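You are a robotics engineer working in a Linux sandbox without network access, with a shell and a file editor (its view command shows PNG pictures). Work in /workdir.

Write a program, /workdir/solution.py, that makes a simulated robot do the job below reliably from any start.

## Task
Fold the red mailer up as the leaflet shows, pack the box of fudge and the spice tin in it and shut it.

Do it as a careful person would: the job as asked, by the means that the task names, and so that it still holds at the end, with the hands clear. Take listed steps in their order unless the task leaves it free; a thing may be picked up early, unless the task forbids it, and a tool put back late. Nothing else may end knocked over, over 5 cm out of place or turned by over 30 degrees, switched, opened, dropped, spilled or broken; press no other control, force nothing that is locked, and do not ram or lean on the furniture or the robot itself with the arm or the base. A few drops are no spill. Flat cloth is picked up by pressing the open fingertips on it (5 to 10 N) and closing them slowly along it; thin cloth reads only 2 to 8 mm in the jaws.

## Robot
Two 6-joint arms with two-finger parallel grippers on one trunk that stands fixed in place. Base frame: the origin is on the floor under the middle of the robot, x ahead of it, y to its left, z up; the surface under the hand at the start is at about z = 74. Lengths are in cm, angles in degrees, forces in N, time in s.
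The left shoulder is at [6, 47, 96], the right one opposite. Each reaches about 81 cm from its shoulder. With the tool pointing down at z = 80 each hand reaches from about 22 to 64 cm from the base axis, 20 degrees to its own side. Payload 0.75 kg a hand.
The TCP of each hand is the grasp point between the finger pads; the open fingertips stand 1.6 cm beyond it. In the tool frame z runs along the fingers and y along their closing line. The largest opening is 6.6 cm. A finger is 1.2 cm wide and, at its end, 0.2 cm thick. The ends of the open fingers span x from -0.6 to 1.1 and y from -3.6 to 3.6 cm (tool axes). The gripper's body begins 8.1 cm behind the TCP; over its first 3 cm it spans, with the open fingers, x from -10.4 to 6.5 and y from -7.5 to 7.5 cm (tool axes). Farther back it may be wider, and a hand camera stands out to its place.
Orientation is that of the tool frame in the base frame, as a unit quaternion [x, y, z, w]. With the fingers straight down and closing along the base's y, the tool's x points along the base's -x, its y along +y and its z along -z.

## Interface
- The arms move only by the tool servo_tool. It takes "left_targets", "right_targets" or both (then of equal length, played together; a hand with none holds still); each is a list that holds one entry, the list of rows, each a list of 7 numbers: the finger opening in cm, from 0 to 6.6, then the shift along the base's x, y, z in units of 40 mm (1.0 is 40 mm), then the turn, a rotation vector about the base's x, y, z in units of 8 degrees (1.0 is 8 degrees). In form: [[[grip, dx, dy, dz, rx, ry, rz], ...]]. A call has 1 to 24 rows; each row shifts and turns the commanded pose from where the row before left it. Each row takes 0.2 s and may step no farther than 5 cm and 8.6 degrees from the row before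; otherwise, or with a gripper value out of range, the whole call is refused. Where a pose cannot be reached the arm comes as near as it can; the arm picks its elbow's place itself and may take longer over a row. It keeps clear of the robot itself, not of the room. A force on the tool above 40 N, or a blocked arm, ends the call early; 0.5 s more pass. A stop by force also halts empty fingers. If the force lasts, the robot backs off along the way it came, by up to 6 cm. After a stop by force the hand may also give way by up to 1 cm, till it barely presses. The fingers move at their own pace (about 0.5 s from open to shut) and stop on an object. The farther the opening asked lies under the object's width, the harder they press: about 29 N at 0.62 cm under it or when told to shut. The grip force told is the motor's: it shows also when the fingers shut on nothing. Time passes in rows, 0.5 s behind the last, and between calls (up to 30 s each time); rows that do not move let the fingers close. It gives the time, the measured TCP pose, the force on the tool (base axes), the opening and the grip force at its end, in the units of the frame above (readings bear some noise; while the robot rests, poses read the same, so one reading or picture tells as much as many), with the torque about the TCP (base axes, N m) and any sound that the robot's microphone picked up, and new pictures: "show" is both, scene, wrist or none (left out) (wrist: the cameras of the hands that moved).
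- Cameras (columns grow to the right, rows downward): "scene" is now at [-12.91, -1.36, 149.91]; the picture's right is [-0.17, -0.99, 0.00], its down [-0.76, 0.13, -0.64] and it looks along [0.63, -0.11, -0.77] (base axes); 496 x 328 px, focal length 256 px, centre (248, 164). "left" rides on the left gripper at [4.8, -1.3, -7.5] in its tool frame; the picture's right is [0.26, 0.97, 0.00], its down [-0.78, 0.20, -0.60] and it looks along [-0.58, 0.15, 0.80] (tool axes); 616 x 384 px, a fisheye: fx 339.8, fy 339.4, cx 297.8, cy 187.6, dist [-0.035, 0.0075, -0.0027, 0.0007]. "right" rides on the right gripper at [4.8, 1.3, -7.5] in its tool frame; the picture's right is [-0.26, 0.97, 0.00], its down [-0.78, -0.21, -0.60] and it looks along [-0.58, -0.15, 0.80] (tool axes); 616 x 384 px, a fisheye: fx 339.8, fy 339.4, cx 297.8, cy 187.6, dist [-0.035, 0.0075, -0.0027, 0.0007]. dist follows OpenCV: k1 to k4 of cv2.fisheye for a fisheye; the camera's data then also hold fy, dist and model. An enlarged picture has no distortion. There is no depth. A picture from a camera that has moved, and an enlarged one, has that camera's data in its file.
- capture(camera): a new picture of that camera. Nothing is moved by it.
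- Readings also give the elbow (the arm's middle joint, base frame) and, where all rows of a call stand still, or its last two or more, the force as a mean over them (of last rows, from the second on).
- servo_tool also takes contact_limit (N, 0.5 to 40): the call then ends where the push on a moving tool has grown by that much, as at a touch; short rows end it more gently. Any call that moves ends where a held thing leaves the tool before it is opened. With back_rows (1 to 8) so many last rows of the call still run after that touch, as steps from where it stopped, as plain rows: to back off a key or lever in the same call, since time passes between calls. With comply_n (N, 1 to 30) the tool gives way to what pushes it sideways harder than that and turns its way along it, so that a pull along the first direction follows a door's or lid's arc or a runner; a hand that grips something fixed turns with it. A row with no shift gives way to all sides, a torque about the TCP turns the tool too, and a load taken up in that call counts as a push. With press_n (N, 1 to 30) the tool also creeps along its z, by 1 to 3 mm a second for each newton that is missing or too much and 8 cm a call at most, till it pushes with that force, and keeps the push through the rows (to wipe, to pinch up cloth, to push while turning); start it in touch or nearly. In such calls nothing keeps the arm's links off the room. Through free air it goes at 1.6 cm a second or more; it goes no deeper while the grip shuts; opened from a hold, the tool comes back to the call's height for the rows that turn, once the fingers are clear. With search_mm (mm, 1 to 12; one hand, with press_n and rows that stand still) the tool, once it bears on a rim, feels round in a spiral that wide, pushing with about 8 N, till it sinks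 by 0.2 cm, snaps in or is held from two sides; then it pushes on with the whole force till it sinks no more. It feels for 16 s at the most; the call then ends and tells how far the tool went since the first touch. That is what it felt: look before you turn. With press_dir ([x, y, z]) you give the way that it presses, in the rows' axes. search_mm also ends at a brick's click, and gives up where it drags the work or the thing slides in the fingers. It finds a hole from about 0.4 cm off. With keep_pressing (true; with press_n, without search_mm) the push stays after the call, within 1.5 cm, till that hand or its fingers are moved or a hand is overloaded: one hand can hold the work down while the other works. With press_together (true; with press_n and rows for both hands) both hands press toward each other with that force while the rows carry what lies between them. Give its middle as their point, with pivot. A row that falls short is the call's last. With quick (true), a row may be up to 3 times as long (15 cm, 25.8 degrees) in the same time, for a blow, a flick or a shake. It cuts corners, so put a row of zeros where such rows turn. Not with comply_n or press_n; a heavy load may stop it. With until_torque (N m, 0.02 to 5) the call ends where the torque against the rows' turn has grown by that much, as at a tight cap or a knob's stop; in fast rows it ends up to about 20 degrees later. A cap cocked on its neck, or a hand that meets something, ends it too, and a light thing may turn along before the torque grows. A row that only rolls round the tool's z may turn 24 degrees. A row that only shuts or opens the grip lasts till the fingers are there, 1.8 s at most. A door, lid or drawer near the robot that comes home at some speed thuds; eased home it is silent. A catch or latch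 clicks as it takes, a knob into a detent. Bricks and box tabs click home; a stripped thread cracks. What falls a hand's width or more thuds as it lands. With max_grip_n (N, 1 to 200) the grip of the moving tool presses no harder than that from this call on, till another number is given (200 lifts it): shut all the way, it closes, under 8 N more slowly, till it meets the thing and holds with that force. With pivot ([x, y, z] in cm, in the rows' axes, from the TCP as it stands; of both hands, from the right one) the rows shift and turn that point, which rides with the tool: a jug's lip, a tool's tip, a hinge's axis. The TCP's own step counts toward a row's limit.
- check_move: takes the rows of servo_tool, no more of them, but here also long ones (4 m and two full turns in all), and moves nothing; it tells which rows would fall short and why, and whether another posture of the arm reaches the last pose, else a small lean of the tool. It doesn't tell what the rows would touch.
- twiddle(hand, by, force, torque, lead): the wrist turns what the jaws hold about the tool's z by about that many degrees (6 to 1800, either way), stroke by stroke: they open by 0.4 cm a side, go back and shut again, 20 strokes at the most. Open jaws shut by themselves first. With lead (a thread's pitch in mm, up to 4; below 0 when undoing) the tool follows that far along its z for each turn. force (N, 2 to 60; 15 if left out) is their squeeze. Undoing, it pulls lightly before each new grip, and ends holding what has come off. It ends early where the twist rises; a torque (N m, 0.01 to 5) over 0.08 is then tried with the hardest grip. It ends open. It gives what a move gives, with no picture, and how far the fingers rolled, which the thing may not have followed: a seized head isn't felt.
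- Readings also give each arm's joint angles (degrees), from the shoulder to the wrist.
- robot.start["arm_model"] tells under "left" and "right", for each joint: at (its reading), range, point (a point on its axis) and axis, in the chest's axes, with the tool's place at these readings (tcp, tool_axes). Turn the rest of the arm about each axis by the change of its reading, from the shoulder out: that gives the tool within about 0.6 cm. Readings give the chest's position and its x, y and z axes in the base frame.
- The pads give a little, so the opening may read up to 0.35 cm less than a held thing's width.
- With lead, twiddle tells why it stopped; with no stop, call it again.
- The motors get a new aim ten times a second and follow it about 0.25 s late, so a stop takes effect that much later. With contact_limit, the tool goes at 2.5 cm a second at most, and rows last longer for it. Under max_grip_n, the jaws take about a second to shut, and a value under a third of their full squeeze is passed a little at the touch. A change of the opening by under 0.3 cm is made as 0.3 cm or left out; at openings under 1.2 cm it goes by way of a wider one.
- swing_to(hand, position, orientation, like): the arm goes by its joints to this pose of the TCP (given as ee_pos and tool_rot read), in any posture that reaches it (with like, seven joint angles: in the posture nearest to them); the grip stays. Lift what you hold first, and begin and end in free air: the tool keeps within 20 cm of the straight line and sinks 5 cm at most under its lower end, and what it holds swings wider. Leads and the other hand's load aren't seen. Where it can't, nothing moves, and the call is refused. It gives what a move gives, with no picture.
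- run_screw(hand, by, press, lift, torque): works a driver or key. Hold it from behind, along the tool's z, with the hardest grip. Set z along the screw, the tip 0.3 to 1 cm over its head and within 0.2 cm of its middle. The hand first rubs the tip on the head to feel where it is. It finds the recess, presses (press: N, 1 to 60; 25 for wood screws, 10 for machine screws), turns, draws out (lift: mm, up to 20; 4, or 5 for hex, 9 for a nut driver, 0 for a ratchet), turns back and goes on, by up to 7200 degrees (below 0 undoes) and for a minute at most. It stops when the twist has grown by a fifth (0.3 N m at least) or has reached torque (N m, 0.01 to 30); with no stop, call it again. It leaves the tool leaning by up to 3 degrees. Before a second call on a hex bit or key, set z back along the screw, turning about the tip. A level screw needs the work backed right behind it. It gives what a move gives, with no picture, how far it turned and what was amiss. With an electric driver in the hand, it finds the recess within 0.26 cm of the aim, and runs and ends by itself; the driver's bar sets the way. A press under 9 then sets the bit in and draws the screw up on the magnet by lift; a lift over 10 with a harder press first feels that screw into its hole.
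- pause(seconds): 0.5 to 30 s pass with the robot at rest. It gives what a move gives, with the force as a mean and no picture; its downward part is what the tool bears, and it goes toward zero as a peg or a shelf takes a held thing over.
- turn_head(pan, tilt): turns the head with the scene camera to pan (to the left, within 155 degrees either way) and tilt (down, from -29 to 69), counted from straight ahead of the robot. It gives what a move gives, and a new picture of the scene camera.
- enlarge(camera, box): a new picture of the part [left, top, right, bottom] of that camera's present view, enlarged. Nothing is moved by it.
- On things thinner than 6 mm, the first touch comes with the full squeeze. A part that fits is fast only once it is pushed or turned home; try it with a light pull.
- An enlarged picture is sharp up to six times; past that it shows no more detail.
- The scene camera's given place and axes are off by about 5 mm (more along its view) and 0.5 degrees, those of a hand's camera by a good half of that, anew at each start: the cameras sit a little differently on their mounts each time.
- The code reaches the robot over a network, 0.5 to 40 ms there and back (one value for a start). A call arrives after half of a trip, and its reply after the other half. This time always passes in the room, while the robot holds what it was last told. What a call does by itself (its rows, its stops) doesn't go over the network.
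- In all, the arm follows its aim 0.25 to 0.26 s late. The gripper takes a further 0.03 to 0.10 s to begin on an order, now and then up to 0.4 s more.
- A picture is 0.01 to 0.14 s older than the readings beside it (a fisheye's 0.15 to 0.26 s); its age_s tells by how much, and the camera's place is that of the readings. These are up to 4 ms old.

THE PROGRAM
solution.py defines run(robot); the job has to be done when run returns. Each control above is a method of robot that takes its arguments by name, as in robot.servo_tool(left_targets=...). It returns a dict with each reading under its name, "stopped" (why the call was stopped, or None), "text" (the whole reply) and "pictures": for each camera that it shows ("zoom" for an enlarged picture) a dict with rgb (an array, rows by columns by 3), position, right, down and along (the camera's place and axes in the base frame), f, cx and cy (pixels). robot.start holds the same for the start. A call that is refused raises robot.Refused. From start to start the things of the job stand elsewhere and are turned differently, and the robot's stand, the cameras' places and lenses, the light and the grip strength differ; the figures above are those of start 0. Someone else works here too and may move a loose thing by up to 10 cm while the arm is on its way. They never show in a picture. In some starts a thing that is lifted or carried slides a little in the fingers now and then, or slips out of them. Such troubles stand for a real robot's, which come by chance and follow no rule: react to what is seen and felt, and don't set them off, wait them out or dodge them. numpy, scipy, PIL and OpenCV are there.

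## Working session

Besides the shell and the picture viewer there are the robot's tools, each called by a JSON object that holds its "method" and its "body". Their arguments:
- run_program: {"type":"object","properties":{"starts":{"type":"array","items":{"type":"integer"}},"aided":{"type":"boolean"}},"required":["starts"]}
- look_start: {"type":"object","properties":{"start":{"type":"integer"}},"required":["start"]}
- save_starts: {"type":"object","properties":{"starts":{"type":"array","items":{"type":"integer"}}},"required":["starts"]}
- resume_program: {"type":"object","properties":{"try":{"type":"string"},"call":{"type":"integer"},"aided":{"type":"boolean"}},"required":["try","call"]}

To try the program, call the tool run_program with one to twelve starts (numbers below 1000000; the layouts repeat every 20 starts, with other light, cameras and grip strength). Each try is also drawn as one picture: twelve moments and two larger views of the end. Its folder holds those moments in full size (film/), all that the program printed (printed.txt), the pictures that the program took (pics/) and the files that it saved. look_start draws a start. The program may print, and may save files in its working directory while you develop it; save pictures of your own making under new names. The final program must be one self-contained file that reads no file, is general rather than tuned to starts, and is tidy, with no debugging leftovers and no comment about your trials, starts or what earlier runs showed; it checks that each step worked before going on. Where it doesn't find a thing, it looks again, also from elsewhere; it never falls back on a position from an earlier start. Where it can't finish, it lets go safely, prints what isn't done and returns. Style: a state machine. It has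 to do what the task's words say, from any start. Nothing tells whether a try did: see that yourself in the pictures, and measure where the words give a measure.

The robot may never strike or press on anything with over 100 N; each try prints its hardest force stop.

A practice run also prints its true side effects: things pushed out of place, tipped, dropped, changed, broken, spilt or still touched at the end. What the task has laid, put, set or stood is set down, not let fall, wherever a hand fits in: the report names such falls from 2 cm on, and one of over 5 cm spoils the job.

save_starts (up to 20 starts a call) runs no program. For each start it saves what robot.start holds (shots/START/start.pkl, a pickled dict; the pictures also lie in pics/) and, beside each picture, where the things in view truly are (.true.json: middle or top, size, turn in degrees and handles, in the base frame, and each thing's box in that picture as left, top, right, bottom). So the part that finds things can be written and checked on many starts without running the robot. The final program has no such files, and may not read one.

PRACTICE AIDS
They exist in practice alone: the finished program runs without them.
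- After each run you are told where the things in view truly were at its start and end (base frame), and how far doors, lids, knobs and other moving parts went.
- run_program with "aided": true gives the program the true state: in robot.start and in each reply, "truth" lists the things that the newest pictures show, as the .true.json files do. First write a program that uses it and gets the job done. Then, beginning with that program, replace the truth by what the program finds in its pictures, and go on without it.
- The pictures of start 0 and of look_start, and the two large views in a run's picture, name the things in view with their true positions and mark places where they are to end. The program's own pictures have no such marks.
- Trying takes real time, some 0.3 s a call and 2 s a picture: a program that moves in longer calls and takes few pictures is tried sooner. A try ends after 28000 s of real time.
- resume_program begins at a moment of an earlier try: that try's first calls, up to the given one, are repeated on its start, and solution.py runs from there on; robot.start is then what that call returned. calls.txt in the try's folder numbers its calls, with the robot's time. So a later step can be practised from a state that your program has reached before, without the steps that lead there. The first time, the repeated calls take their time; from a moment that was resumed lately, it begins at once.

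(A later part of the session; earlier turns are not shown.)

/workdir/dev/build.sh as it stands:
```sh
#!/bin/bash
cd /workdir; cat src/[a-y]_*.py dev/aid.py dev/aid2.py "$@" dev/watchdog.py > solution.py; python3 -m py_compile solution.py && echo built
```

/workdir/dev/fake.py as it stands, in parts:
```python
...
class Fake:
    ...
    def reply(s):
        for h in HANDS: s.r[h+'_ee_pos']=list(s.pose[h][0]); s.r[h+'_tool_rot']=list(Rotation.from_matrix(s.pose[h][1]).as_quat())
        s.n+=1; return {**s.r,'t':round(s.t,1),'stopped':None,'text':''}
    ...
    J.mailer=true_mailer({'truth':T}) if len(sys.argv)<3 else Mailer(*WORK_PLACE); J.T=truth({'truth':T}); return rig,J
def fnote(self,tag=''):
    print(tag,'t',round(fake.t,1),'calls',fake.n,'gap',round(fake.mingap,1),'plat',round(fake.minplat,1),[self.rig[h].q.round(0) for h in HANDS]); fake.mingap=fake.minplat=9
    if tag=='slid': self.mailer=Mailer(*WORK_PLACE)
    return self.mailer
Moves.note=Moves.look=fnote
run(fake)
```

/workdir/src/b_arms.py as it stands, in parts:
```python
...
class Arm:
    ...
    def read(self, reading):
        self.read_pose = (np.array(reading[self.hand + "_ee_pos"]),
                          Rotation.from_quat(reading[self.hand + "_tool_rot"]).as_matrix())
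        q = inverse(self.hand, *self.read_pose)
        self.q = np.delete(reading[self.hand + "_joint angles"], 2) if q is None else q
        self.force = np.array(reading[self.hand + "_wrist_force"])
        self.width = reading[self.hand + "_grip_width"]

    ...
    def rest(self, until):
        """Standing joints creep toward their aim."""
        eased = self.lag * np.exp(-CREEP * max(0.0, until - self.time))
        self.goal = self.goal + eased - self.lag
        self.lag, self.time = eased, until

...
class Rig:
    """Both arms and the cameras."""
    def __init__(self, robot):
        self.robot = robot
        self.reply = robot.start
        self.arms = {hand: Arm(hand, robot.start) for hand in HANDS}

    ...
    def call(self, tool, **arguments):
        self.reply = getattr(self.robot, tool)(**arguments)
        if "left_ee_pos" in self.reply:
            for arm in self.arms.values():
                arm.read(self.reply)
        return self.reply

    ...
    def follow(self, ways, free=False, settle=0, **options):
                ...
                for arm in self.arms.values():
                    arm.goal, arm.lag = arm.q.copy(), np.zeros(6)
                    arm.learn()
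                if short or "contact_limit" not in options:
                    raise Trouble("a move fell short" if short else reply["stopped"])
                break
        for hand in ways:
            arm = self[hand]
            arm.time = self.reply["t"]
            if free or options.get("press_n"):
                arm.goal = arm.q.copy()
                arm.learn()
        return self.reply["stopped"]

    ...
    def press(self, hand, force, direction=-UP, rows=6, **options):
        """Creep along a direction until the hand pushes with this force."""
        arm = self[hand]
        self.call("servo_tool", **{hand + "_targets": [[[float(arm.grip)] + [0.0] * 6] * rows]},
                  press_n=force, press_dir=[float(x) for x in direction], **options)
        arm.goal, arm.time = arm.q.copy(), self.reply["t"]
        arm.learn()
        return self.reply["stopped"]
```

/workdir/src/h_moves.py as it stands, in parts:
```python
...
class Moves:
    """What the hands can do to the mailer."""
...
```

```bash
cd /workdir && cat src/h_moves.py dev/aid.py dev/aid2.py dev/e10.py dev/watchdog.py dev/views.py dev/mont.py
```

```text
# --------------------------------------------------------------------------
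# Moves on the mailer
# --------------------------------------------------------------------------
HAND_OF = {"L": "left", "R": "right"}
OTHER = {"left": "right", "right": "left", "L": "R", "R": "L"}
WORK_PLACE = (36.8, 5.5, -90.0)


def toward_shoulder(hand, point):
    return unit((SHOULDER[hand] - point) * [1, 1, 0])


class Moves:
    """What the hands can do to the mailer."""

    def __init__(self, rig):
        self.rig = rig
        self.eyes = Eyes(rig)
        self.mailer = None

    def look(self, *hands, slack=0.8, loose=None):
        self.mailer = self.eyes.follow_mailer(self.mailer, hands, slack, loose)
        return self.mailer

    def rest_pose(self, hand):
        s = -MIRROR[hand]
        return np.array([31.0, 5.0 + 27.0 * s, 95.0]), hand_frame([0, 0, 0], [1, 0, 0], [0, -s, 0]), self.rig[hand].grip

    def rise(self, *hands, height=84.0):
        """Straight up until the fingertips are at a height."""
        low = [hand for hand in hands if self.rig[hand].tips[2] < height - 0.5]
        if low:
            self.rig.follow({hand: through([self.rig[hand].pose, moved(self.rig[hand].pose, UP * (height - self.rig[hand].tips[2]))], 2.5)
                             for hand in low}, free=True)

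    def withdraw(self, *hands):
        self.rise(*hands)
        self.rig.travel({hand: self.rest_pose(hand) for hand in hands})

    def come_down(self, poses, above=0.7, height=83.0):
        """Bring hands from above to a little over some poses."""
        ways = {}
        for hand, pose in poses.items():
            high = moved(pose, UP * max(above + 1, height - (pose[0] + pose[1] @ TIP)[2]))
            ways[hand] = self.rig[hand].joint_way(high) + through([high, moved(pose, UP * (above + 1))], 2.5)
        self.rig.follow(ways, free=True)
        self.rig.follow({hand: through([self.rig[hand].target, moved(pose, UP * above)], 0.6) for hand, pose in poses.items()}, free=True)

    def bear_down(self, hand, force, keep=False):
        direction = unit(-UP + 0.3 * toward_shoulder(hand, self.rig[hand].tips))
        self.rig.press(hand, force, direction, **({"keep_pressing": True} if keep else {}))

    def hold_base(self, side, v, u=7.0, lean=28, force=20):
        """Pin the base to the table with shut fingers, the hand leaning out to its side."""
        m, s, hand = self.mailer, SIDES[side], HAND_OF[side]
        U, V, _ = m.axes.T
        self.come_down({hand: tips_at(m.at(s * u, v, CARD), hand_frame(lean * s * U, V, -s * U))}, above=0.5)
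        self.bear_down(hand, force, keep=True)

    def slide_blank(self, goal):
        """Slide the flat blank toward a place with a fingertip of each hand on it."""
        m = self.mailer
        turn = wrap(goal.yaw - m.yaw)
        count = int(np.ceil(max(np.hypot(goal.x - m.x, goal.y - m.y) / 0.8, abs(turn) / 2.0, 1)))
        places = [Mailer(m.x + (goal.x - m.x) * f, m.y + (goal.y - m.y) * f, m.yaw + turn * f) for f in np.linspace(0, 1, count + 1)]
        spots = [(0, 0), (0, 17), (0, 25)] + [(s * u, v) for s in (-1, 1) for u, v in ((12, 0), (19, 0), (5, 0), (10.5, 17.5))]

        def way(hand, spot, lean):
            out = []
            for place in places:
                point = place.at(*spot, CARD)
                back = toward_shoulder(hand, point)
                out.append(tips_at(point, hand_frame(lean * back, np.cross(UP, back), back)))
            return out

        options = {hand: [] for hand in HANDS}
        for hand in HANDS:
            for spot in spots:
                for lean in (0, 15, 30):
                    poses = way(hand, spot, lean)
                    if self.rig[hand].can_reach(poses[::4] + [poses[-1], moved(poses[0], 8 * UP), moved(poses[-1], 8 * UP)], 5):
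                        options[hand].append((spot, lean, poses))
                        break
        pairs = [(min(np.hypot(*np.subtract(a[0], b[0])), 32) - 0.1 * (a[1] + b[1]), a[2], b[2])
                 for a in options["left"] for b in options["right"]
                 if min(hands_gap(a[2][k], b[2][k]) for k in (0, count // 2, count)) > 2.5 and a[2][0][0][1] > b[2][0][0][1]]
        if not pairs:
            raise Trouble("found no way to slide the blank")
        ways = dict(zip(HANDS, max(pairs, key=lambda pair: pair[0])[1:]))
        self.come_down({hand: ways[hand][0] for hand in HANDS}, above=0.5)
        for hand in HANDS:
            self.bear_down(hand, 9)
        depth = {hand: self.rig[hand].tips[2] - TABLE - CARD for hand in HANDS}
        self.rig.follow({hand: [moved(pose, UP * depth[hand]) for pose in ways[hand][1:]] for hand in HANDS},
                        settle=2, press_n=9, press_dir=[0.0, 0.0, -1.0])
        self.rise(*HANDS)

    def crease(self, hand, hinge, out, length, angle, camera, lean, opening=3.2):
        """Turn a flat panel up by its edge with one finger's pad, and on over its crease to an angle.

        hinge is a point (u, v) on the crease; out, camera and lean are level vectors in the mailer's axes.
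        """
        def at(a, radius, lift=0.0):
            m = self.mailer
            way, aside, side = (m.axes @ [*vector, 0.0] for vector in (out, lean, camera))
            point = m.at(*hinge, CARD / 2 + lift) + radius * (way * cosd(a) + UP * sind(a))
            return tips_at(point, hand_frame(aside, way, side), opening, way)

        def radius(a):
            return length - np.interp(a, [0, 45, 80], [0.35, 0.35 + SPIRAL, 1.3])

        self.come_down({hand: at(0, length + 0.7, -CARD / 2)})
        self.look(hand)
        self.note("at the edge")
        self.rig.line(hand, at(0, length + 0.7, DIG), at(0, radius(0), DIG), step=0.35)
        self.note("touching")
        if PRESS:
            inward = self.mailer.axes @ [-out[0] * cosd(15), -out[1] * cosd(15), -sind(15)]
            self.rig.follow({hand: [at(a, radius(a)) for a in range(3, 46, 3)]}, press_n=PRESS, press_dir=[float(x) for x in inward])
        else:
            self.rig.follow({hand: [at(a, radius(a)) for a in range(3, 46, 3)]})
        self.note("lifted")
        self.rig.follow({hand: [at(a, radius(a)) for a in (*range(50, int(angle) - 3, 8), angle)]}, settle=2)
        self.note("creased")
        rest = 0.6 * angle
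        back = [at(a, radius(a)) for a in np.arange(angle - 10, rest, -14)]
        self.rig.follow({hand: back + through([back[-1], at(rest - 32, length), at(rest - 32, length + 1.5)], 1.5)}, free=True)
        self.rise(hand)

    def pinch_front_ear(self, side):
        """Sweep a front ear round with one finger and pinch it against the standing wall."""
        m, s, hand = self.mailer, SIDES[side], HAND_OF[side]
        U, V, _ = m.axes.T
        R = hand_frame([0, 0, 0], V, -s * U)

        def at(u, v, opening):
            return tips_at(m.at(s * (8.48 + u), v - 5.4, 3.4), R, opening, V)

        sweep = [at(3.6, -2.6, 3.8), at(3.9, -0.6, 3.8), at(3.6, 1.4, 3.8), at(2.4, 2.9, 3.8), at(0.8, 3.5, 3.8), at(-0.8, 3.3, 3.6),
                 at(-2.0, 2.3, 2.6), at(-2.6, 1.2, 1.5)]
        self.come_down({hand: sweep[0]}, above=0.0)
        self.rig.follow({hand: through(sweep + [at(-2.7, 0.2, 0.3)], 0.8)}, settle=4)
        self.note("pinched")
        self.rig.line(hand, *sweep[:2:-1], at(3.2, 2.9, 3.8), step=1.0, free=True)
        self.rise(hand)


# ---- development aids
import os, pickle, json
np.set_printoptions(precision=2, suppress=True, linewidth=220)
NUM=int(os.getcwd().split('start')[-1].split('_')[0]) if 'start' in os.getcwd() else 0
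NAMES={'front wall':'front','back wall':'back','lid':'lid','tuck flap':'flap'}
for _w,_s in (('left','L'),('right','R')):
    for _a,_b in (('back ear','back ear'),('front ear','front ear'),('outer wall','outer'),('wall top','top'),('inner wall','inner'),('lid wing','wing')): NAMES[f'{_w} {_a}']=f'{_b} {_s}'
def truth(r): return {NAMES.get(t['name'].replace('red mailer ',''),t['name']):t for t in r.get('truth',[])}
def true_mailer(r):
    T=truth(r); m=T['red mailer']; return Mailer(*m['centre'][:2],m['yaw'],{n:t['now'] for n,t in T.items() if 'now' in t})
def report(r,tag=''):
    T=truth(r); o=tag
    if 'red mailer' in T: m=T['red mailer']; o+=f" M={m['centre']} {m['yaw']} tilt {m['tilt']}"
    for n in sorted(T):
        if 'now' in T[n] and abs(T[n]['now'])>0.25: o+=f" | {n} {T[n]['now']}"
    print(o)
def say(rig,tag='',hands=HANDS):
    o=f"{tag} t={rig.reply['t']}"
    for h in hands:
        a=rig[h]; o+=f" | {h[0]} p={a.pose[0]} e={a.pose[0]-a.target[0]} F={a.force} g={a.width}"
    print(o)
import time

def true_angles(self,r):
    T=truth(r); self.T=T; A={n:t['now'] for n,t in T.items() if 'now' in t}
    self.mailer.angles.update({n:(a if abs(a)>0.3 else 0.0) for n,a in A.items()})
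def _note(self,tag,pic=()):
    say(self.rig,tag); self.eyes.zoom(self.mailer.at(0,4,3),17); report(self.rig.reply,'      '); true_angles(self,self.rig.reply)
    for h in pic: self.eyes.hand(h); true_angles(self,self.rig.reply)
_look=Moves.look
def _look2(self,*hands,**k):
    old=self.mailer; m=_look(self,*hands,**k); sh,cnt=self.eyes.last; T=truth(self.rig.reply).get('red mailer',{})
    print(f"   look {hands} -> {m.x:.2f} {m.y:.2f} {m.yaw:.1f} moved {m.x-old.x:.2f} {m.y-old.y:.2f} {m.yaw-old.yaw:.1f} n={cnt}",*[s for s in sh[1:]],{n:round(float(m.angles[n]),1) for n in k.get('loose') or {}},'true',T.get('centre'),T.get('yaw'))
    return m
Moves.note=_note; Moves.look=_look2
def begin(robot):
    rig=Rig(robot) if robot.start['t']==0 else None; f=f'/workdir/dev/state/{NUM}.pkl'
    if rig:
        J=Moves(rig); J.mailer=J.eyes.calibrate(true_mailer(robot.start)); os.makedirs('/workdir/dev/state',exist_ok=True)
        print('calibrated',[(rig[h].zero,rig[h].base) for h in HANDS],J.mailer.x,J.mailer.y,J.mailer.yaw)
        return rig,J
    S=pickle.load(open(f'/workdir/dev/state/{NUM}_{robot.start["t"]:.1f}.pkl','rb'))
    rig=Rig(robot); rig.reply={**robot.start,'pictures':{'scene':S['head']}}; J=Moves(rig); J.eyes.shift=S['shift']
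    for h in HANDS:
        for k,v in S['arms'][h].items(): setattr(rig[h],k,v)
        rig[h].read(robot.start); rig[h].goal=rig[h].q.copy(); rig[h].learn()
    J.mailer=Mailer(*S['mailer']); J.__dict__.update(S.get('extra',{})); CALLS[0]=S['calls']
    return rig,J
CALLS=[0]
def mark(J,tag):
    rig=J.rig; m=J.mailer; rig.call('pause',seconds=0.5); t=rig.reply['t']; print('#### MARK',tag,'t',t,'call',CALLS[0])
    S=dict(head={k:v for k,v in J.eyes.head.items() if k!='image'},shift=J.eyes.shift,mailer=(m.x,m.y,m.yaw,m.angles),calls=CALLS[0],
           arms={h:{k:getattr(rig[h],k) for k in ('zero','base','tool','mount','grip','lag')} for h in HANDS},
           extra={k:v for k,v in J.__dict__.items() if isinstance(v,(int,float,str,dict,list,tuple,np.ndarray)) and k!='T'})
    for dt in (-0.1,0,0.1): pickle.dump(S,open(f'/workdir/dev/state/{NUM}_{t+dt:.1f}.pkl','wb'))
_call=Rig.call
def _logged(self,tool,**a):
    r=_call(self,tool,**a); CALLS[0]+=1
    odd=[l for l in r.get('text','').split('\n') if l.strip() and not any(l.startswith(k) for k in ('t:','left_','right_','chest','head','left joints','right joints','picture','stops so far'))]
    if odd or globals().get('VERBOSE'):
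        hs=[h for h in HANDS if h+'_targets' in a]
        print(f"   [{tool} t={r.get('t')} rows={len(a[hs[0]+'_targets'][0]) if hs else 0}]",*[f"{h[0]} tips={self[h].tips} F={self[h].force} g={self[h].width}" for h in hs],*['\n      >> '+l[:400] for l in odd])
    return r
Rig.call=_logged

WALL=1500; VERBOSE=0
DIG=-0.3
SPIRAL,PRESS=[(0.0,6),(0.6,0)][NUM//20%2]
def run(robot):
    rig,J=begin(robot)
    for k in range(2):
        m=J.mailer
        if np.hypot(m.x-WORK_PLACE[0],m.y-WORK_PLACE[1])<1.0 and abs(wrap(m.yaw-WORK_PLACE[2]))<3: break
        J.slide_blank(Mailer(*WORK_PLACE)); J.withdraw(*HANDS); J.note('slid')
        t=J.T['red mailer']; J.mailer=Mailer(*t['centre'][:2],t['yaw']); J.look(slack=1.2)
    mark(J,'placed')
    J.hold_base('R',4.0); J.look()
    J.crease('left',(2.5,-5.4),(0,-1),6.5,174,(1,0),(-25,-6),opening=OPEN); J.note('front',['left']); J.look(); mark(J,'front')
    J.pinch_front_ear('L'); J.note('front ear',['left']); J.look()
    J.crease('left',(-8.48,7.2),(-1,0),4.97,170,(0,-1),(-10,0)); J.note('back ear',['left']); mark(J,'ears')

# ---- development watchdog
import signal, faulthandler, sys, traceback
_run=run
def run(robot):
    real=sys.stdout; sys.stdout=open('log.txt','w',buffering=1)
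    limit=globals().get('WALL',900)
    def boom(*a): raise TimeoutError('wall limit')
    try:
        signal.signal(signal.SIGALRM,boom); signal.alarm(limit)
    except ValueError: print('no alarm')
    try: faulthandler.dump_traceback_later(limit+90,exit=True,file=open('hang.txt','w'))
    except Exception as e: print('no faulthandler',e)
    try: _run(robot)
    except BaseException: traceback.print_exc(file=sys.stdout)
    finally:
        signal.alarm(0); faulthandler.cancel_dump_traceback_later()
        if 'finish' in globals(): finish()
    sys.stdout.close(); sys.stdout=real
import pickle,json,glob,os,time
for f in sorted(glob.glob('/workdir/src/[a-f]_*.py')): exec(open(f).read())
np.set_printoptions(precision=2,suppress=True,linewidth=200)
def loadpic(f):
    c=json.load(open(f[:-4]+'.json')); c={k:(np.array(v) if isinstance(v,list) else v) for k,v in c.items()}
    c['rgb']=cv2.imread(f)[...,::-1].copy(); return smoothed(c)
def run_views(run,hand,start):
    st=pickle.load(open(f'/workdir/shots/{start}/start.pkl','rb'))
    c0=in_axes(smoothed(st['pictures'][hand]),np.array(st[hand+'_ee_pos']),Rotation.from_quat(st[hand+'_tool_rot']).as_matrix())
    A=np.column_stack([c0[a] for a in ('right','down','along')]); out=[]
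    for f in sorted(glob.glob(f'/workdir/runs/{run}/pics/*_{hand}.png'))[1:]:
        c=loadpic(f); R=Rotation.from_matrix(np.column_stack([c[a] for a in ('right','down','along')])@A.T).as_matrix(); p=c['position']-R@c0['position']
        out.append((inverse(hand,p,R),c))
    return out
def true_blank(start):
    T=json.load(open(f'/workdir/shots/{start}/pics/000_scene.true.json')); T=T if isinstance(T,list) else T.get('things',T); m={t['name']:t for t in T}['red mailer']
    return Mailer(*m['centre'][:2],m['yaw'])
import sys,cv2,numpy as np,os
# usage: mont.py out cols scale files...
out=sys.argv[1]; cols=int(sys.argv[2]); sc=float(sys.argv[3]); fs=sys.argv[4:]
ims=[cv2.imread(f) for f in fs]
ims=[cv2.resize(i,None,fx=sc,fy=sc,interpolation=cv2.INTER_CUBIC if sc>1 else cv2.INTER_AREA) for i in ims]
H=max(i.shape[0] for i in ims); W=max(i.shape[1] for i in ims)
rows=(len(ims)+cols-1)//cols
M=np.zeros((rows*H,cols*W,3),np.uint8)
for k,(i,f) in enumerate(zip(ims,fs)):
    cv2.putText(i,os.path.basename(f)[:-4],(3,14),0,0.5,(0,255,255),1)
    M[k//cols*H:k//cols*H+i.shape[0],k%cols*W:k%cols*W+i.shape[1]]=i
cv2.imwrite(out,M)
```

View /workdir/start0/pics/000_scene.png

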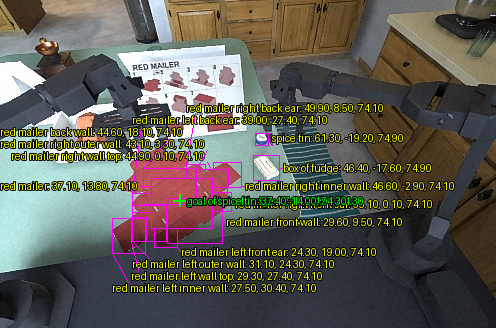

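```bash
cd /workdir && python3 - <<'E'
s=open('dev/fake.py').read()
s=s.replace("def fnote(self,tag=''):\n    print(tag,","def fnote(self,tag='',*a,**k):\n    print(tag,")
s=s.replace("Moves.note=Moves.look=fnote","Moves.note=fnote\nMoves.look=lambda self,*a,**k: self.mailer\nmark=lambda J,t: None\nRig.call=_call")
open('dev/fake.py','w').write(s)
E
dev/build.sh dev/e10.py && python3 dev/fake.py 13 x
```

```text
built
at the edge t 12.5 calls 5 gap 6.4 plat 1.8 [array([ 61.,  33., 110.,  28.,  15., 126.]), array([ 45.,  47.,  82.,  35.,  35., 109.])]
touching t 14.4 calls 6 gap 6.3 plat 1.8 [array([ 59.,  34., 108.,  30.,  14., 123.]), array([ 45.,  47.,  82.,  35.,  35., 109.])]
lifted t 18.1 calls 7 gap 3.9 plat 3.4 [array([ 57.,  29., 105.,  23.,  22., 129.]), array([ 45.,  47.,  82.,  35.,  35., 109.])]
creased t 22.6 calls 8 gap 1.3 plat 5.2 [array([ 47.,  42.,  90.,  27.,  28., 117.]), array([ 45.,  47.,  82.,  35.,  35., 109.])]
front t 26.0 calls 10 gap 1.3 plat 6.7 [array([ 55.,  24., 102.,  18.,  31., 133.]), array([ 45.,  47.,  82.,  35.,  35., 109.])]
pinched t 35.0 calls 14 gap 3.4 plat 3.3 [array([ 54.,  32.,  99.,  -0.,  50., 144.]), array([ 45.,  47.,  82.,  35.,  35., 109.])]
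front ear t 38.8 calls 16 gap 6.5 plat 6.9 [array([ 48.,  18., 107.,  -0.,  55., 138.]), array([ 45.,  47.,  82.,  35.,  35., 109.])]
at the edge t 44.0 calls 18 gap 9 plat 9 [array([33., 38., 93., 12., 44., 25.]), array([ 45.,  47.,  82.,  35.,  35., 109.])]
touching t 45.9 calls 19 gap 9 plat 9 [array([34., 40., 91., 12., 44., 26.]), array([ 45.,  47.,  82.,  35.,  35., 109.])]
lifted t 49.6 calls 20 gap 9 plat 9 [array([36., 37., 88., 11., 49., 30.]), array([ 45.,  47.,  82.,  35.,  35., 109.])]
creased t 53.9 calls 21 gap 3.2 plat 9 [array([42., 47., 75.,  9., 52., 37.]), array([ 45.,  47.,  82.,  35.,  35., 109.])]
back ear t 57.3 calls 23 gap 3.2 plat 9 [array([37., 32., 84.,  9., 58., 32.]), array([ 45.,  47.,  82.,  35.,  35., 109.])]
```

{"method": "run_program", "body": {"starts": [13,33,0,20], "aided": true}}

```text
start 13: the program ran to its end; ended at 14 s after 6 calls; force stops 0; side effects: none; picture: runs/016_start13/film.png
truly, at the start (base frame, cm): red mailer middle [33.2, 8.8, 74.1], turned -50.0 degrees; box of fudge middle [48.3, -19.3, 74.9], turned 10.0 degrees; red mailer inside top [33.5, 9.1, 74.3], turned -50.0 degrees; spice tin middle [59.1, -10.1, 74.9], turned -24.0 degrees; red mailer left back ear middle [32.8, 22.6, 74.1], turned to 0.0 degrees (shut 90.0, open 0.0); red mailer back wall middle [39.9, 14.4, 74.1], turned to -0.0 degrees (shut 90.0, open 0.0); red mailer left lid wing middle [40.0, 27.5, 74.1], turned to 0.0 degrees (shut 90.0, open 0.0); red mailer lid middle [46.4, 19.8, 74.1], turned to -0.0 degrees (shut 90.0, open 0.0); red mailer left outer wall middle [25.5, 18.2, 74.1], turned to -0.0 degrees (shut 90.0, open 0.0); red mailer right front ear middle [33.5, -5.0, 74.1], turned to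 -0.0 degrees (shut 90.0, open 0.0); red mailer left wall top middle [23.2, 20.9, 74.1], turned to 0.0 degrees (shut 90.0, open 0.0); red mailer tuck flap middle [52.6, 24.9, 74.1], turned to -0.0 degrees (shut 90.0, open 0.0); red mailer left inner wall middle [20.9, 23.6, 74.1], turned to 0.0 degrees (shut 90.0, open 0.0); red mailer right back ear middle [46.7, 5.9, 74.1], turned to 0.0 degrees (shut 90.0, open 0.0); red mailer right wall top middle [43.2, -3.2, 74.1], turned to 0.0 degrees (shut 90.0, open 0.0); red mailer right inner wall middle [45.4, -6.0, 74.1], turned to 0.0 degrees (shut 90.0, open 0.0)
truly, at the end (base frame, cm): red mailer middle [33.2, 8.8, 74.1], turned -50.0 degrees; box of fudge middle [48.3, -19.3, 74.9], turned 10.0 degrees; red mailer inside top [33.5, 9.1, 74.3], turned -50.0 degrees; spice tin middle [59.1, -10.1, 74.9], turned -24.0 degrees; red mailer left back ear middle [32.8, 22.6, 74.1], turned to 0.0 degrees (shut 90.0, open 0.0); red mailer right front ear middle [33.5, -5.0, 74.1], turned to -0.0 degrees (shut 90.0, open 0.0); red mailer front wall middle [26.5, 3.4, 74.1], turned to 0.0 degrees (shut 90.0, open 0.0); red mailer left outer wall middle [25.5, 18.2, 74.1], turned to -0.0 degrees (shut 90.0, open 0.0); red mailer left wall top middle [23.2, 20.9, 74.1], turned to 0.0 degrees (shut 90.0, open 0.0); red mailer left lid wing middle [40.0, 27.5, 74.1], turned to 0.0 degrees (shut 90.0, open 0.0); red mailer right outer wall middle [40.9, -0.5, 74.1], turned to -0.0 degrees (shut 90.0, open 0.0); red mailer left inner wall middle [20.9, 23.6, 74.1], turned to 0.0 degrees (shut 90.0, open 0.0); red mailer right wall top middle [43.2, -3.2, 74.1], turned to 0.0 degrees (shut 90.0, open 0.0); red mailer back wall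 middle [39.9, 14.4, 74.1], turned to -0.0 degrees (shut 90.0, open 0.0); red mailer right inner wall middle [45.4, -6.0, 74.1], turned to 0.0 degrees (shut 90.0, open 0.0); red mailer lid middle [46.4, 19.8, 74.1], turned to -0.0 degrees (shut 90.0, open 0.0)
truly, parts that move: red mailer left back ear turns from 90 (shut) to 0 (open) degrees: 0 at the start, 0 to 0 on the way, 0 at the end; red mailer back wall turns from 90 (shut) to 0 (open) degrees: -0 at the start, -0 to -0 on the way, -0 at the end; red mailer left lid wing turns from 90 (shut) to 0 (open) degrees: 0 at the start, 0 to 0 on the way, 0 at the end; red mailer lid turns from 90 (shut) to 0 (open) degrees: -0 at the start, -0 to -0 on the way, -0 at the end; red mailer left outer wall turns from 90 (shut) to 0 (open) degrees: -0 at the start, -0 to -0 on the way, -0 at the end; red mailer right front ear turns from 90 (shut) to 0 (open) degrees: -0 at the start, -0 to -0 on the way, -0 at the end; red mailer left wall top turns from 90 (shut) to 0 (open) degrees: 0 at the start, 0 to 0 on the way, 0 at the end; red mailer tuck flap turns from 90 (shut) to 0 (open) degrees: -0 at the start, -0 to -0 on the way, -0 at the end

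start 33: the program ran to its end; ended at 14 s after 6 calls; force stops 0; side effects: none; picture: runs/016_start33/film.png
truly, at the start (base frame, cm): red mailer middle [33.2, 8.8, 74.1], turned -50.0 degrees; box of fudge middle [48.3, -19.4, 74.9], turned 10.0 degrees; red mailer inside top [33.5, 9.1, 74.3], turned -50.0 degrees; spice tin middle [59.1, -10.1, 74.9], turned -24.0 degrees; red mailer back wall middle [39.9, 14.4, 74.1], turned to -0.0 degrees (shut 90.0, open 0.0); red mailer left back ear middle [32.8, 22.6, 74.1], turned to 0.0 degrees (shut 90.0, open 0.0); red mailer left outer wall middle [25.5, 18.2, 74.1], turned to -0.0 degrees (shut 90.0, open 0.0); red mailer front wall middle [26.5, 3.3, 74.1], turned to 0.0 degrees (shut 90.0, open 0.0); red mailer left wall top middle [23.2, 20.9, 74.1], turned to 0.0 degrees (shut 90.0, open 0.0); red mailer lid middle [46.4, 19.8, 74.1], turned to -0.0 degrees (shut 90.0, open 0.0); red mailer left front ear middle [19.7, 11.8, 74.1], turned to -0.0 degrees (shut 90.0, open 0.0); red mailer right back ear middle [46.7, 5.9, 74.1], turned to 0.0 degrees (shut 90.0, open 0.0); red mailer right outer wall middle [40.9, -0.5, 74.1], turned to -0.0 degrees (shut 90.0, open 0.0); red mailer left lid wing middle [40.0, 27.5, 74.1], turned to 0.0 degrees (shut 90.0, open 0.0); red mailer left inner wall middle [20.9, 23.6, 74.1], turned to 0.0 degrees (shut 90.0, open 0.0); red mailer right front ear middle [33.5, -5.0, 74.1], turned to -0.0 degrees (shut 90.0, open 0.0)
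truly, at the end (base frame, cm): red mailer middle [33.2, 8.8, 74.1], turned -50.0 degrees; box of fudge middle [48.3, -19.4, 74.9], turned 10.0 degrees; red mailer inside top [33.5, 9.1, 74.3], turned -50.0 degrees; spice tin middle [59.1, -10.1, 74.9], turned -24.0 degrees; red mailer right front ear middle [33.5, -5.0, 74.1], turned to -0.0 degrees (shut 90.0, open 0.0); red mailer left back ear middle [32.8, 22.6, 74.1], turned to 0.0 degrees (shut 90.0, open 0.0); red mailer front wall middle [26.5, 3.3, 74.1], turned to 0.0 degrees (shut 90.0, open 0.0); red mailer left outer wall middle [25.5, 18.2, 74.1], turned to -0.0 degrees (shut 90.0, open 0.0); red mailer left wall top middle [23.2, 20.9, 74.1], turned to 0.0 degrees (shut 90.0, open 0.0); red mailer right outer wall middle [40.9, -0.5, 74.1], turned to -0.0 degrees (shut 90.0, open 0.0); red mailer left lid wing middle [40.0, 27.5, 74.1], turned to 0.0 degrees (shut 90.0, open 0.0); red mailer left inner wall middle [20.9, 23.6, 74.1], turned to 0.0 degrees (shut 90.0, open 0.0); red mailer right wall top middle [43.2, -3.3, 74.1], turned to 0.0 degrees (shut 90.0, open 0.0); red mailer back wall middle [39.9, 14.4, 74.1], turned to -0.0 degrees (shut 90.0, open 0.0); red mailer right inner wall middle [45.4, -6.0, 74.1], turned to 0.0 degrees (shut 90.0, open 0.0); red mailer lid middle [46.4, 19.8, 74.1], turned to -0.0 degrees (shut 90.0, open 0.0)
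truly, parts that move: red mailer back wall turns from 90 (shut) to 0 (open) degrees: -0 at the start, -0 to -0 on the way, -0 at the end; red mailer left back ear turns from 90 (shut) to 0 (open) degrees: 0 at the start, 0 to 0 on the way, 0 at the end; red mailer left outer wall turns from 90 (shut) to 0 (open) degrees: -0 at the start, -0 to -0 on the way, -0 at the end; red mailer front wall turns from 90 (shut) to 0 (open) degrees: 0 at the start, 0 to 0 on the way, 0 at the end; red mailer left wall top turns from 90 (shut) to 0 (open) degrees: 0 at the start, 0 to 0 on the way, 0 at the end; red mailer lid turns from 90 (shut) to 0 (open) degrees: -0 at the start, -0 to -0 on the way, -0 at the end; red mailer left front ear turns from 90 (shut) to 0 (open) degrees: -0 at the start, -0 to -0 on the way, -0 at the end; red mailer right back ear turns from 90 (shut) to 0 (open) degrees: 0 at the start, 0 to 0 on the way, 0 at the end

start 0: the program ran to its end; ended at 14 s after 6 calls; force stops 0; side effects: none; picture: runs/016_start0/film.png
truly, at the start (base frame, cm): red mailer middle [37.1, 13.8, 74.1], turned -60.0 degrees; box of fudge middle [46.4, -17.6, 74.9], turned 20.0 degrees; red mailer inside top [37.4, 14.0, 74.3], turned -60.0 degrees; spice tin middle [61.3, -19.2, 74.9], turned -130.0 degrees; red mailer right inner wall middle [46.6, -2.9, 74.1], turned to 0.0 degrees (shut 90.0, open 0.0); red mailer right front ear middle [35.1, 0.1, 74.1], turned to -0.0 degrees (shut 90.0, open 0.0); red mailer right wall top middle [44.9, 0.1, 74.1], turned to 0.0 degrees (shut 90.0, open 0.0); red mailer front wall middle [29.6, 9.5, 74.1], turned to 0.0 degrees (shut 90.0, open 0.0); red mailer left front ear middle [24.3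, 19.0, 74.1], turned to -0.0 degrees (shut 90.0, open 0.0); red mailer left outer wall middle [31.1, 24.3, 74.1], turned to -0.0 degrees (shut 90.0, open 0.0); red mailer right outer wall middle [43.1, 3.3, 74.1], turned to -0.0 degrees (shut 90.0, open 0.0); red mailer left wall top middle [29.3, 27.4, 74.1], turned to 0.0 degrees (shut 90.0, open 0.0); red mailer back wall middle [44.6, 18.1, 74.1], turned to -0.0 degrees (shut 90.0, open 0.0); red mailer left back ear middle [39.0, 27.4, 74.1], turned to 0.0 degrees (shut 90.0, open 0.0); red mailer left inner wall middle [27.5, 30.4, 74.1], turned to 0.0 degrees (shut 90.0, open 0.0); red mailer right back ear middle [49.9, 8.5, 74.1], turned to 0.0 degrees (shut 90.0, open 0.0)
truly, at the end (base frame, cm): red mailer middle [37.1, 13.8, 74.1], turned -60.0 degrees; box of fudge middle [46.4, -17.6, 74.9], turned 20.0 degrees; red mailer inside top [37.4, 14.0, 74.3], turned -60.0 degrees; spice tin middle [61.3, -19.2, 74.9], turned -130.0 degrees; red mailer left outer wall middle [31.1, 24.3, 74.1], turned to -0.0 degrees (shut 90.0, open 0.0); red mailer left back ear middle [39.0, 27.4, 74.1], turned to 0.0 degrees (shut 90.0, open 0.0); red mailer left wall top middle [29.3, 27.4, 74.1], turned to 0.0 degrees (shut 90.0, open 0.0); red mailer right front ear middle [35.1, 0.1, 74.1], turned to -0.0 degrees (shut 90.0, open 0.0); red mailer left inner wall middle [27.5, 30.4, 74.1], turned to 0.0 degrees (shut 90.0, open 0.0); red mailer right wall top middle [44.9, 0.1, 74.1], turned to 0.0 degrees (shut 90.0, open 0.0); red mailer right outer wall middle [43.1, 3.3, 74.1], turned to -0.0 degrees (shut 90.0, open 0.0); red mailer right inner wall middle [46.6, -2.9, 74.1], turned to 0.0 degrees (shut 90.0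, open 0.0); red mailer left front ear middle [24.3, 19.0, 74.1], turned to -0.0 degrees (shut 90.0, open 0.0); red mailer back wall middle [44.6, 18.1, 74.1], turned to -0.0 degrees (shut 90.0, open 0.0); red mailer left lid wing middle [46.9, 31.0, 74.1], turned to 0.0 degrees (shut 90.0, open 0.0); red mailer front wall middle [29.6, 9.5, 74.1], turned to 0.0 degrees (shut 90.0, open 0.0)
truly, parts that move: red mailer right inner wall turns from 90 (shut) to 0 (open) degrees: 0 at the start, 0 to 0 on the way, 0 at the end; red mailer right front ear turns from 90 (shut) to 0 (open) degrees: -0 at the start, -0 to -0 on the way, -0 at the end; red mailer right wall top turns from 90 (shut) to 0 (open) degrees: 0 at the start, 0 to 0 on the way, 0 at the end; red mailer front wall turns from 90 (shut) to 0 (open) degrees: 0 at the start, 0 to 0 on the way, 0 at the end; red mailer left front ear turns from 90 (shut) to 0 (open) degrees: -0 at the start, -0 to -0 on the way, -0 at the end; red mailer left outer wall turns from 90 (shut) to 0 (open) degrees: -0 at the start, -0 to -0 on the way, -0 at the end; red mailer right outer wall turns from 90 (shut) to 0 (open) degrees: -0 at the start, -0 to -0 on the way, -0 at the end; red mailer left wall top turns from 90 (shut) to 0 (open) degrees: 0 at the start, 0 to 0 on the way, 0 at the end

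start 20: the program ran to its end; ended at 19 s after 7 calls; force stops 0; side effects: none; picture: runs/016_start20/film.png
truly, at the start (base frame, cm): red mailer middle [37.1, 13.8, 74.1], turned -60.0 degrees; box of fudge middle [46.4, -17.6, 74.9], turned 20.0 degrees; red mailer inside top [37.4, 14.0, 74.3], turned -60.0 degrees; spice tin middle [61.3, -19.2, 74.9], turned -130.0 degrees; red mailer front wall middle [29.6, 9.5, 74.1], turned to 0.0 degrees (shut 90.0, open 0.0); red mailer left front ear middle [24.3, 19.0, 74.1], turned to -0.0 degrees (shut 90.0, open 0.0); red mailer left outer wall middle [31.0, 24.3, 74.1], turned to -0.0 degrees (shut 90.0, open 0.0); red mailer left wall top middle [29.3, 27.4, 74.1], turned to 0.0 degrees (shut 90.0, open 0.0); red mailer back wall middle [44.6, 18.1, 74.1], turned to -0.0 degrees (shut 90.0, open 0.0); red mailer left back ear middle [39.0, 27.4, 74.1], turned to 0.0 degrees (shut 90.0, open 0.0); red mailer left inner wall middle [27.5, 30.4, 74.1], turned to 0.0 degrees (shut 90.0, open 0.0); red mailer right front ear middle [35.1, 0.1, 74.1], turned to -0.0 degrees (shut 90.0, open 0.0); red mailer right outer wall middle [43.1, 3.3, 74.1], turned to -0.0 degrees (shut 90.0, open 0.0); red mailer right back ear middle [49.9, 8.6, 74.1], turned to 0.0 degrees (shut 90.0, open 0.0); red mailer right wall top middle [44.9, 0.2, 74.1], turned to 0.0 degrees (shut 90.0, open 0.0); red mailer lid middle [51.9, 22.3, 74.1], turned to -0.0 degrees (shut 90.0, open 0.0)
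truly, at the end (base frame, cm): red mailer middle [37.1, 13.8, 74.1], turned -60.0 degrees; box of fudge middle [46.4, -17.6, 74.9], turned 20.0 degrees; red mailer inside top [37.4, 14.0, 74.3], turned -60.0 degrees; spice tin middle [61.3, -19.2, 74.9], turned -130.0 degrees; red mailer left outer wall middle [31.0, 24.3, 74.1], turned to -0.0 degrees (shut 90.0, open 0.0); red mailer left back ear middle [39.0, 27.4, 74.1], turned to 0.0 degrees (shut 90.0, open 0.0); red mailer right front ear middle [35.1, 0.1, 74.1], turned to -0.0 degrees (shut 90.0, open 0.0); red mailer left wall top middle [29.3, 27.4, 74.1], turned to 0.0 degrees (shut 90.0, open 0.0); red mailer left inner wall middle [27.5, 30.4, 74.1], turned to 0.0 degrees (shut 90.0, open 0.0); red mailer right wall top middle [44.9, 0.2, 74.1], turned to 0.0 degrees (shut 90.0, open 0.0); red mailer right outer wall middle [43.1, 3.3, 74.1], turned to -0.0 degrees (shut 90.0, open 0.0); red mailer right inner wall middle [46.6, -2.9, 74.1], turned to 0.0 degrees (shut 90.0, open 0.0); red mailer left front ear middle [24.3, 19.0, 74.1], turned to -0.0 degrees (shut 90.0, open 0.0); red mailer back wall middle [44.6, 18.1, 74.1], turned to -0.0 degrees (shut 90.0, open 0.0); red mailer left lid wing middle [46.9, 31.0, 74.1], turned to 0.0 degrees (shut 90.0, open 0.0); red mailer front wall middle [29.6, 9.5, 74.1], turned to 0.0 degrees (shut 90.0, open 0.0)
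truly, parts that move: red mailer front wall turns from 90 (shut) to 0 (open) degrees: 0 at the start, 0 to 0 on the way, 0 at the end; red mailer left front ear turns from 90 (shut) to 0 (open) degrees: -0 at the start, -0 to -0 on the way, -0 at the end; red mailer left outer wall turns from 90 (shut) to 0 (open) degrees: -0 at the start, -0 to -0 on the way, -0 at the end; red mailer left wall top turns from 90 (shut) to 0 (open) degrees: 0 at the start, 0 to 0 on the way, 0 at the end; red mailer back wall turns from 90 (shut) to 0 (open) degrees: -0 at the start, -0 to -0 on the way, -0 at the end; red mailer left back ear turns from 90 (shut) to 0 (open) degrees: 0 at the start, 0 to 0 on the way, 0 at the end; red mailer left inner wall turns from 90 (shut) to 0 (open) degrees: 0 at the start, 0 to 0 on the way, 0 at the end; red mailer right front ear turns from 90 (shut) to 0 (open) degrees: -0 at the start, -0 to -0 on the way, -0 at the end
```

```bash
cd /workdir && for s in 13 20; do cat runs/016_start$s/log.txt; done
```

```text
   [enlarge t=None rows=0] 
      >> 2.50 times; it has an f, cx and cy of its own
calibrated [(array([ 0.24,  0.53,  0.03, -2.73,  3.07, -0.46]), array([ 0.24, -0.26,  0.21])), (array([ 1.34,  0.31, -0.39, -3.21,  0.52, -3.61]), array([-0.29,  0.34, -0.13]))] 32.64360485518599 9.101496567929317 -50.18808029350899
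Traceback (most recent call last):
  File "solution.py", line 1028, in run
    try: _run(robot)
         ~~~~^^^^^^^
  File "solution.py", line 1008, in run
    J.slide_blank(Mailer(*WORK_PLACE)); J.withdraw(*HANDS); J.note('slid')
    ~~~~~~~~~~~~~^^^^^^^^^^^^^^^^^^^^^
  File "solution.py", line 877, in slide_blank
    self.come_down({hand: ways[hand][0] for hand in HANDS}, above=0.5)
    ~~~~~~~~~~~~~~^^^^^^^^^^^^^^^^^^^^^^^^^^^^^^^^^^^^^^^^^^^^^^^^^^^^
  File "solution.py", line 833, in come_down
    self.rig.follow(ways, free=True)
    ~~~~~~~~~~~~~~~^^^^^^^^^^^^^^^^^
  File "solution.py", line 371, in follow
    self[hand].rest(self.reply["t"])
                    ~~~~~~~~~~^^^^^
KeyError: 't'
   [enlarge t=None rows=0] 
      >> 3.01 times; it has an f, cx and cy of its own
calibrated [(array([-0.43, -0.1 ,  0.3 ,  2.46, -2.66,  1.44]), array([-0.05, -0.07,  0.09])), (array([-0.41, -0.11,  0.2 , -0.69,  0.84,  1.7 ]), array([ 0.08, -0.  , -0.  ]))] 37.54678183630841 13.186480972047221 -60.722948873847834
Traceback (most recent call last):
  File "solution.py", line 1028, in run
    try: _run(robot)
         ~~~~^^^^^^^
  File "solution.py", line 1008, in run
    J.slide_blank(Mailer(*WORK_PLACE)); J.withdraw(*HANDS); J.note('slid')
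    ~~~~~~~~~~~~~^^^^^^^^^^^^^^^^^^^^^
  File "solution.py", line 877, in slide_blank
    self.come_down({hand: ways[hand][0] for hand in HANDS}, above=0.5)
    ~~~~~~~~~~~~~~^^^^^^^^^^^^^^^^^^^^^^^^^^^^^^^^^^^^^^^^^^^^^^^^^^^^
  File "solution.py", line 833, in come_down
    self.rig.follow(ways, free=True)
    ~~~~~~~~~~~~~~~^^^^^^^^^^^^^^^^^
  File "solution.py", line 371, in follow
    self[hand].rest(self.reply["t"])
                    ~~~~~~~~~~^^^^^
KeyError: 't'
```

```bash
cd /workdir && python3 - <<'E'
s=open('src/b_arms.py').read()
s=s.replace("""        self.reply = robot.start
        self.arms""","""        self.reply, self.time = robot.start, robot.start["t"]
        self.arms""")
s=s.replace("""        if "left_ee_pos" in self.reply:
            for arm""","""        if "left_ee_pos" in self.reply:
            self.time = self.reply["t"]
            for arm""")
s=s.replace('self[hand].rest(self.reply["t"])','self[hand].rest(self.time)').replace('arm.time = self.reply["t"]','arm.time = self.time').replace('arm.q.copy(), self.reply["t"]','arm.q.copy(), self.time')
open('src/b_arms.py','w').write(s)
s=open('dev/aid.py').read()
s=s.replace("rig.reply['t']","rig.time")
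open('dev/aid.py','w').write(s)
s=open('dev/aid2.py').read()
s=s.replace("'picture','stops so far'))]","'picture','stops so far')) and 'it has an f, cx' not in l]")
s=s.replace("_call=Rig.call","""ROBOT=[]
def finish():
    if ROBOT: ROBOT[0].turn_head(pan=150,tilt=-20)
_call=Rig.call""").replace("    rig=Rig(robot) if robot.start","    ROBOT.append(robot)\n    rig=Rig(robot) if robot.start")
open('dev/aid2.py','w').write(s)
E
grep -n 'reply\["t"\]' src/*.py; dev/build.sh dev/e10.py && python3 dev/fake.py 13 | head -3
```

```text
src/b_arms.py:132:            self.time = self.reply["t"]
built
slid t 19.1 calls 7 gap 7.5 plat 1.0 [array([ 31.,  -9., 121.,  -0.,  67., 121.]), array([ 45.,   3., 108.,   0.,  69., 135.])]
slid t 41.1 calls 15 gap 9 plat 1.0 [array([ 31.,  -9., 121.,  -0.,  67., 121.]), array([ 45.,   3., 108.,   0.,  69., 135.])]Traceback (most recent call last):
  File "/workdir/dev/fake.py", line 38, in <module>
    run(fake)
    ~~~^^^^^^
  File "<string>", line 1016, in run
  File "<string>", line 845, in hold_base
  File "<string>", line 833, in come_down
  File "<string>", line 312, in joint_way
  File "<string>", line 299, in solve
Trouble: the right hand cannot reach [41.4  5.3 84.3]
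```

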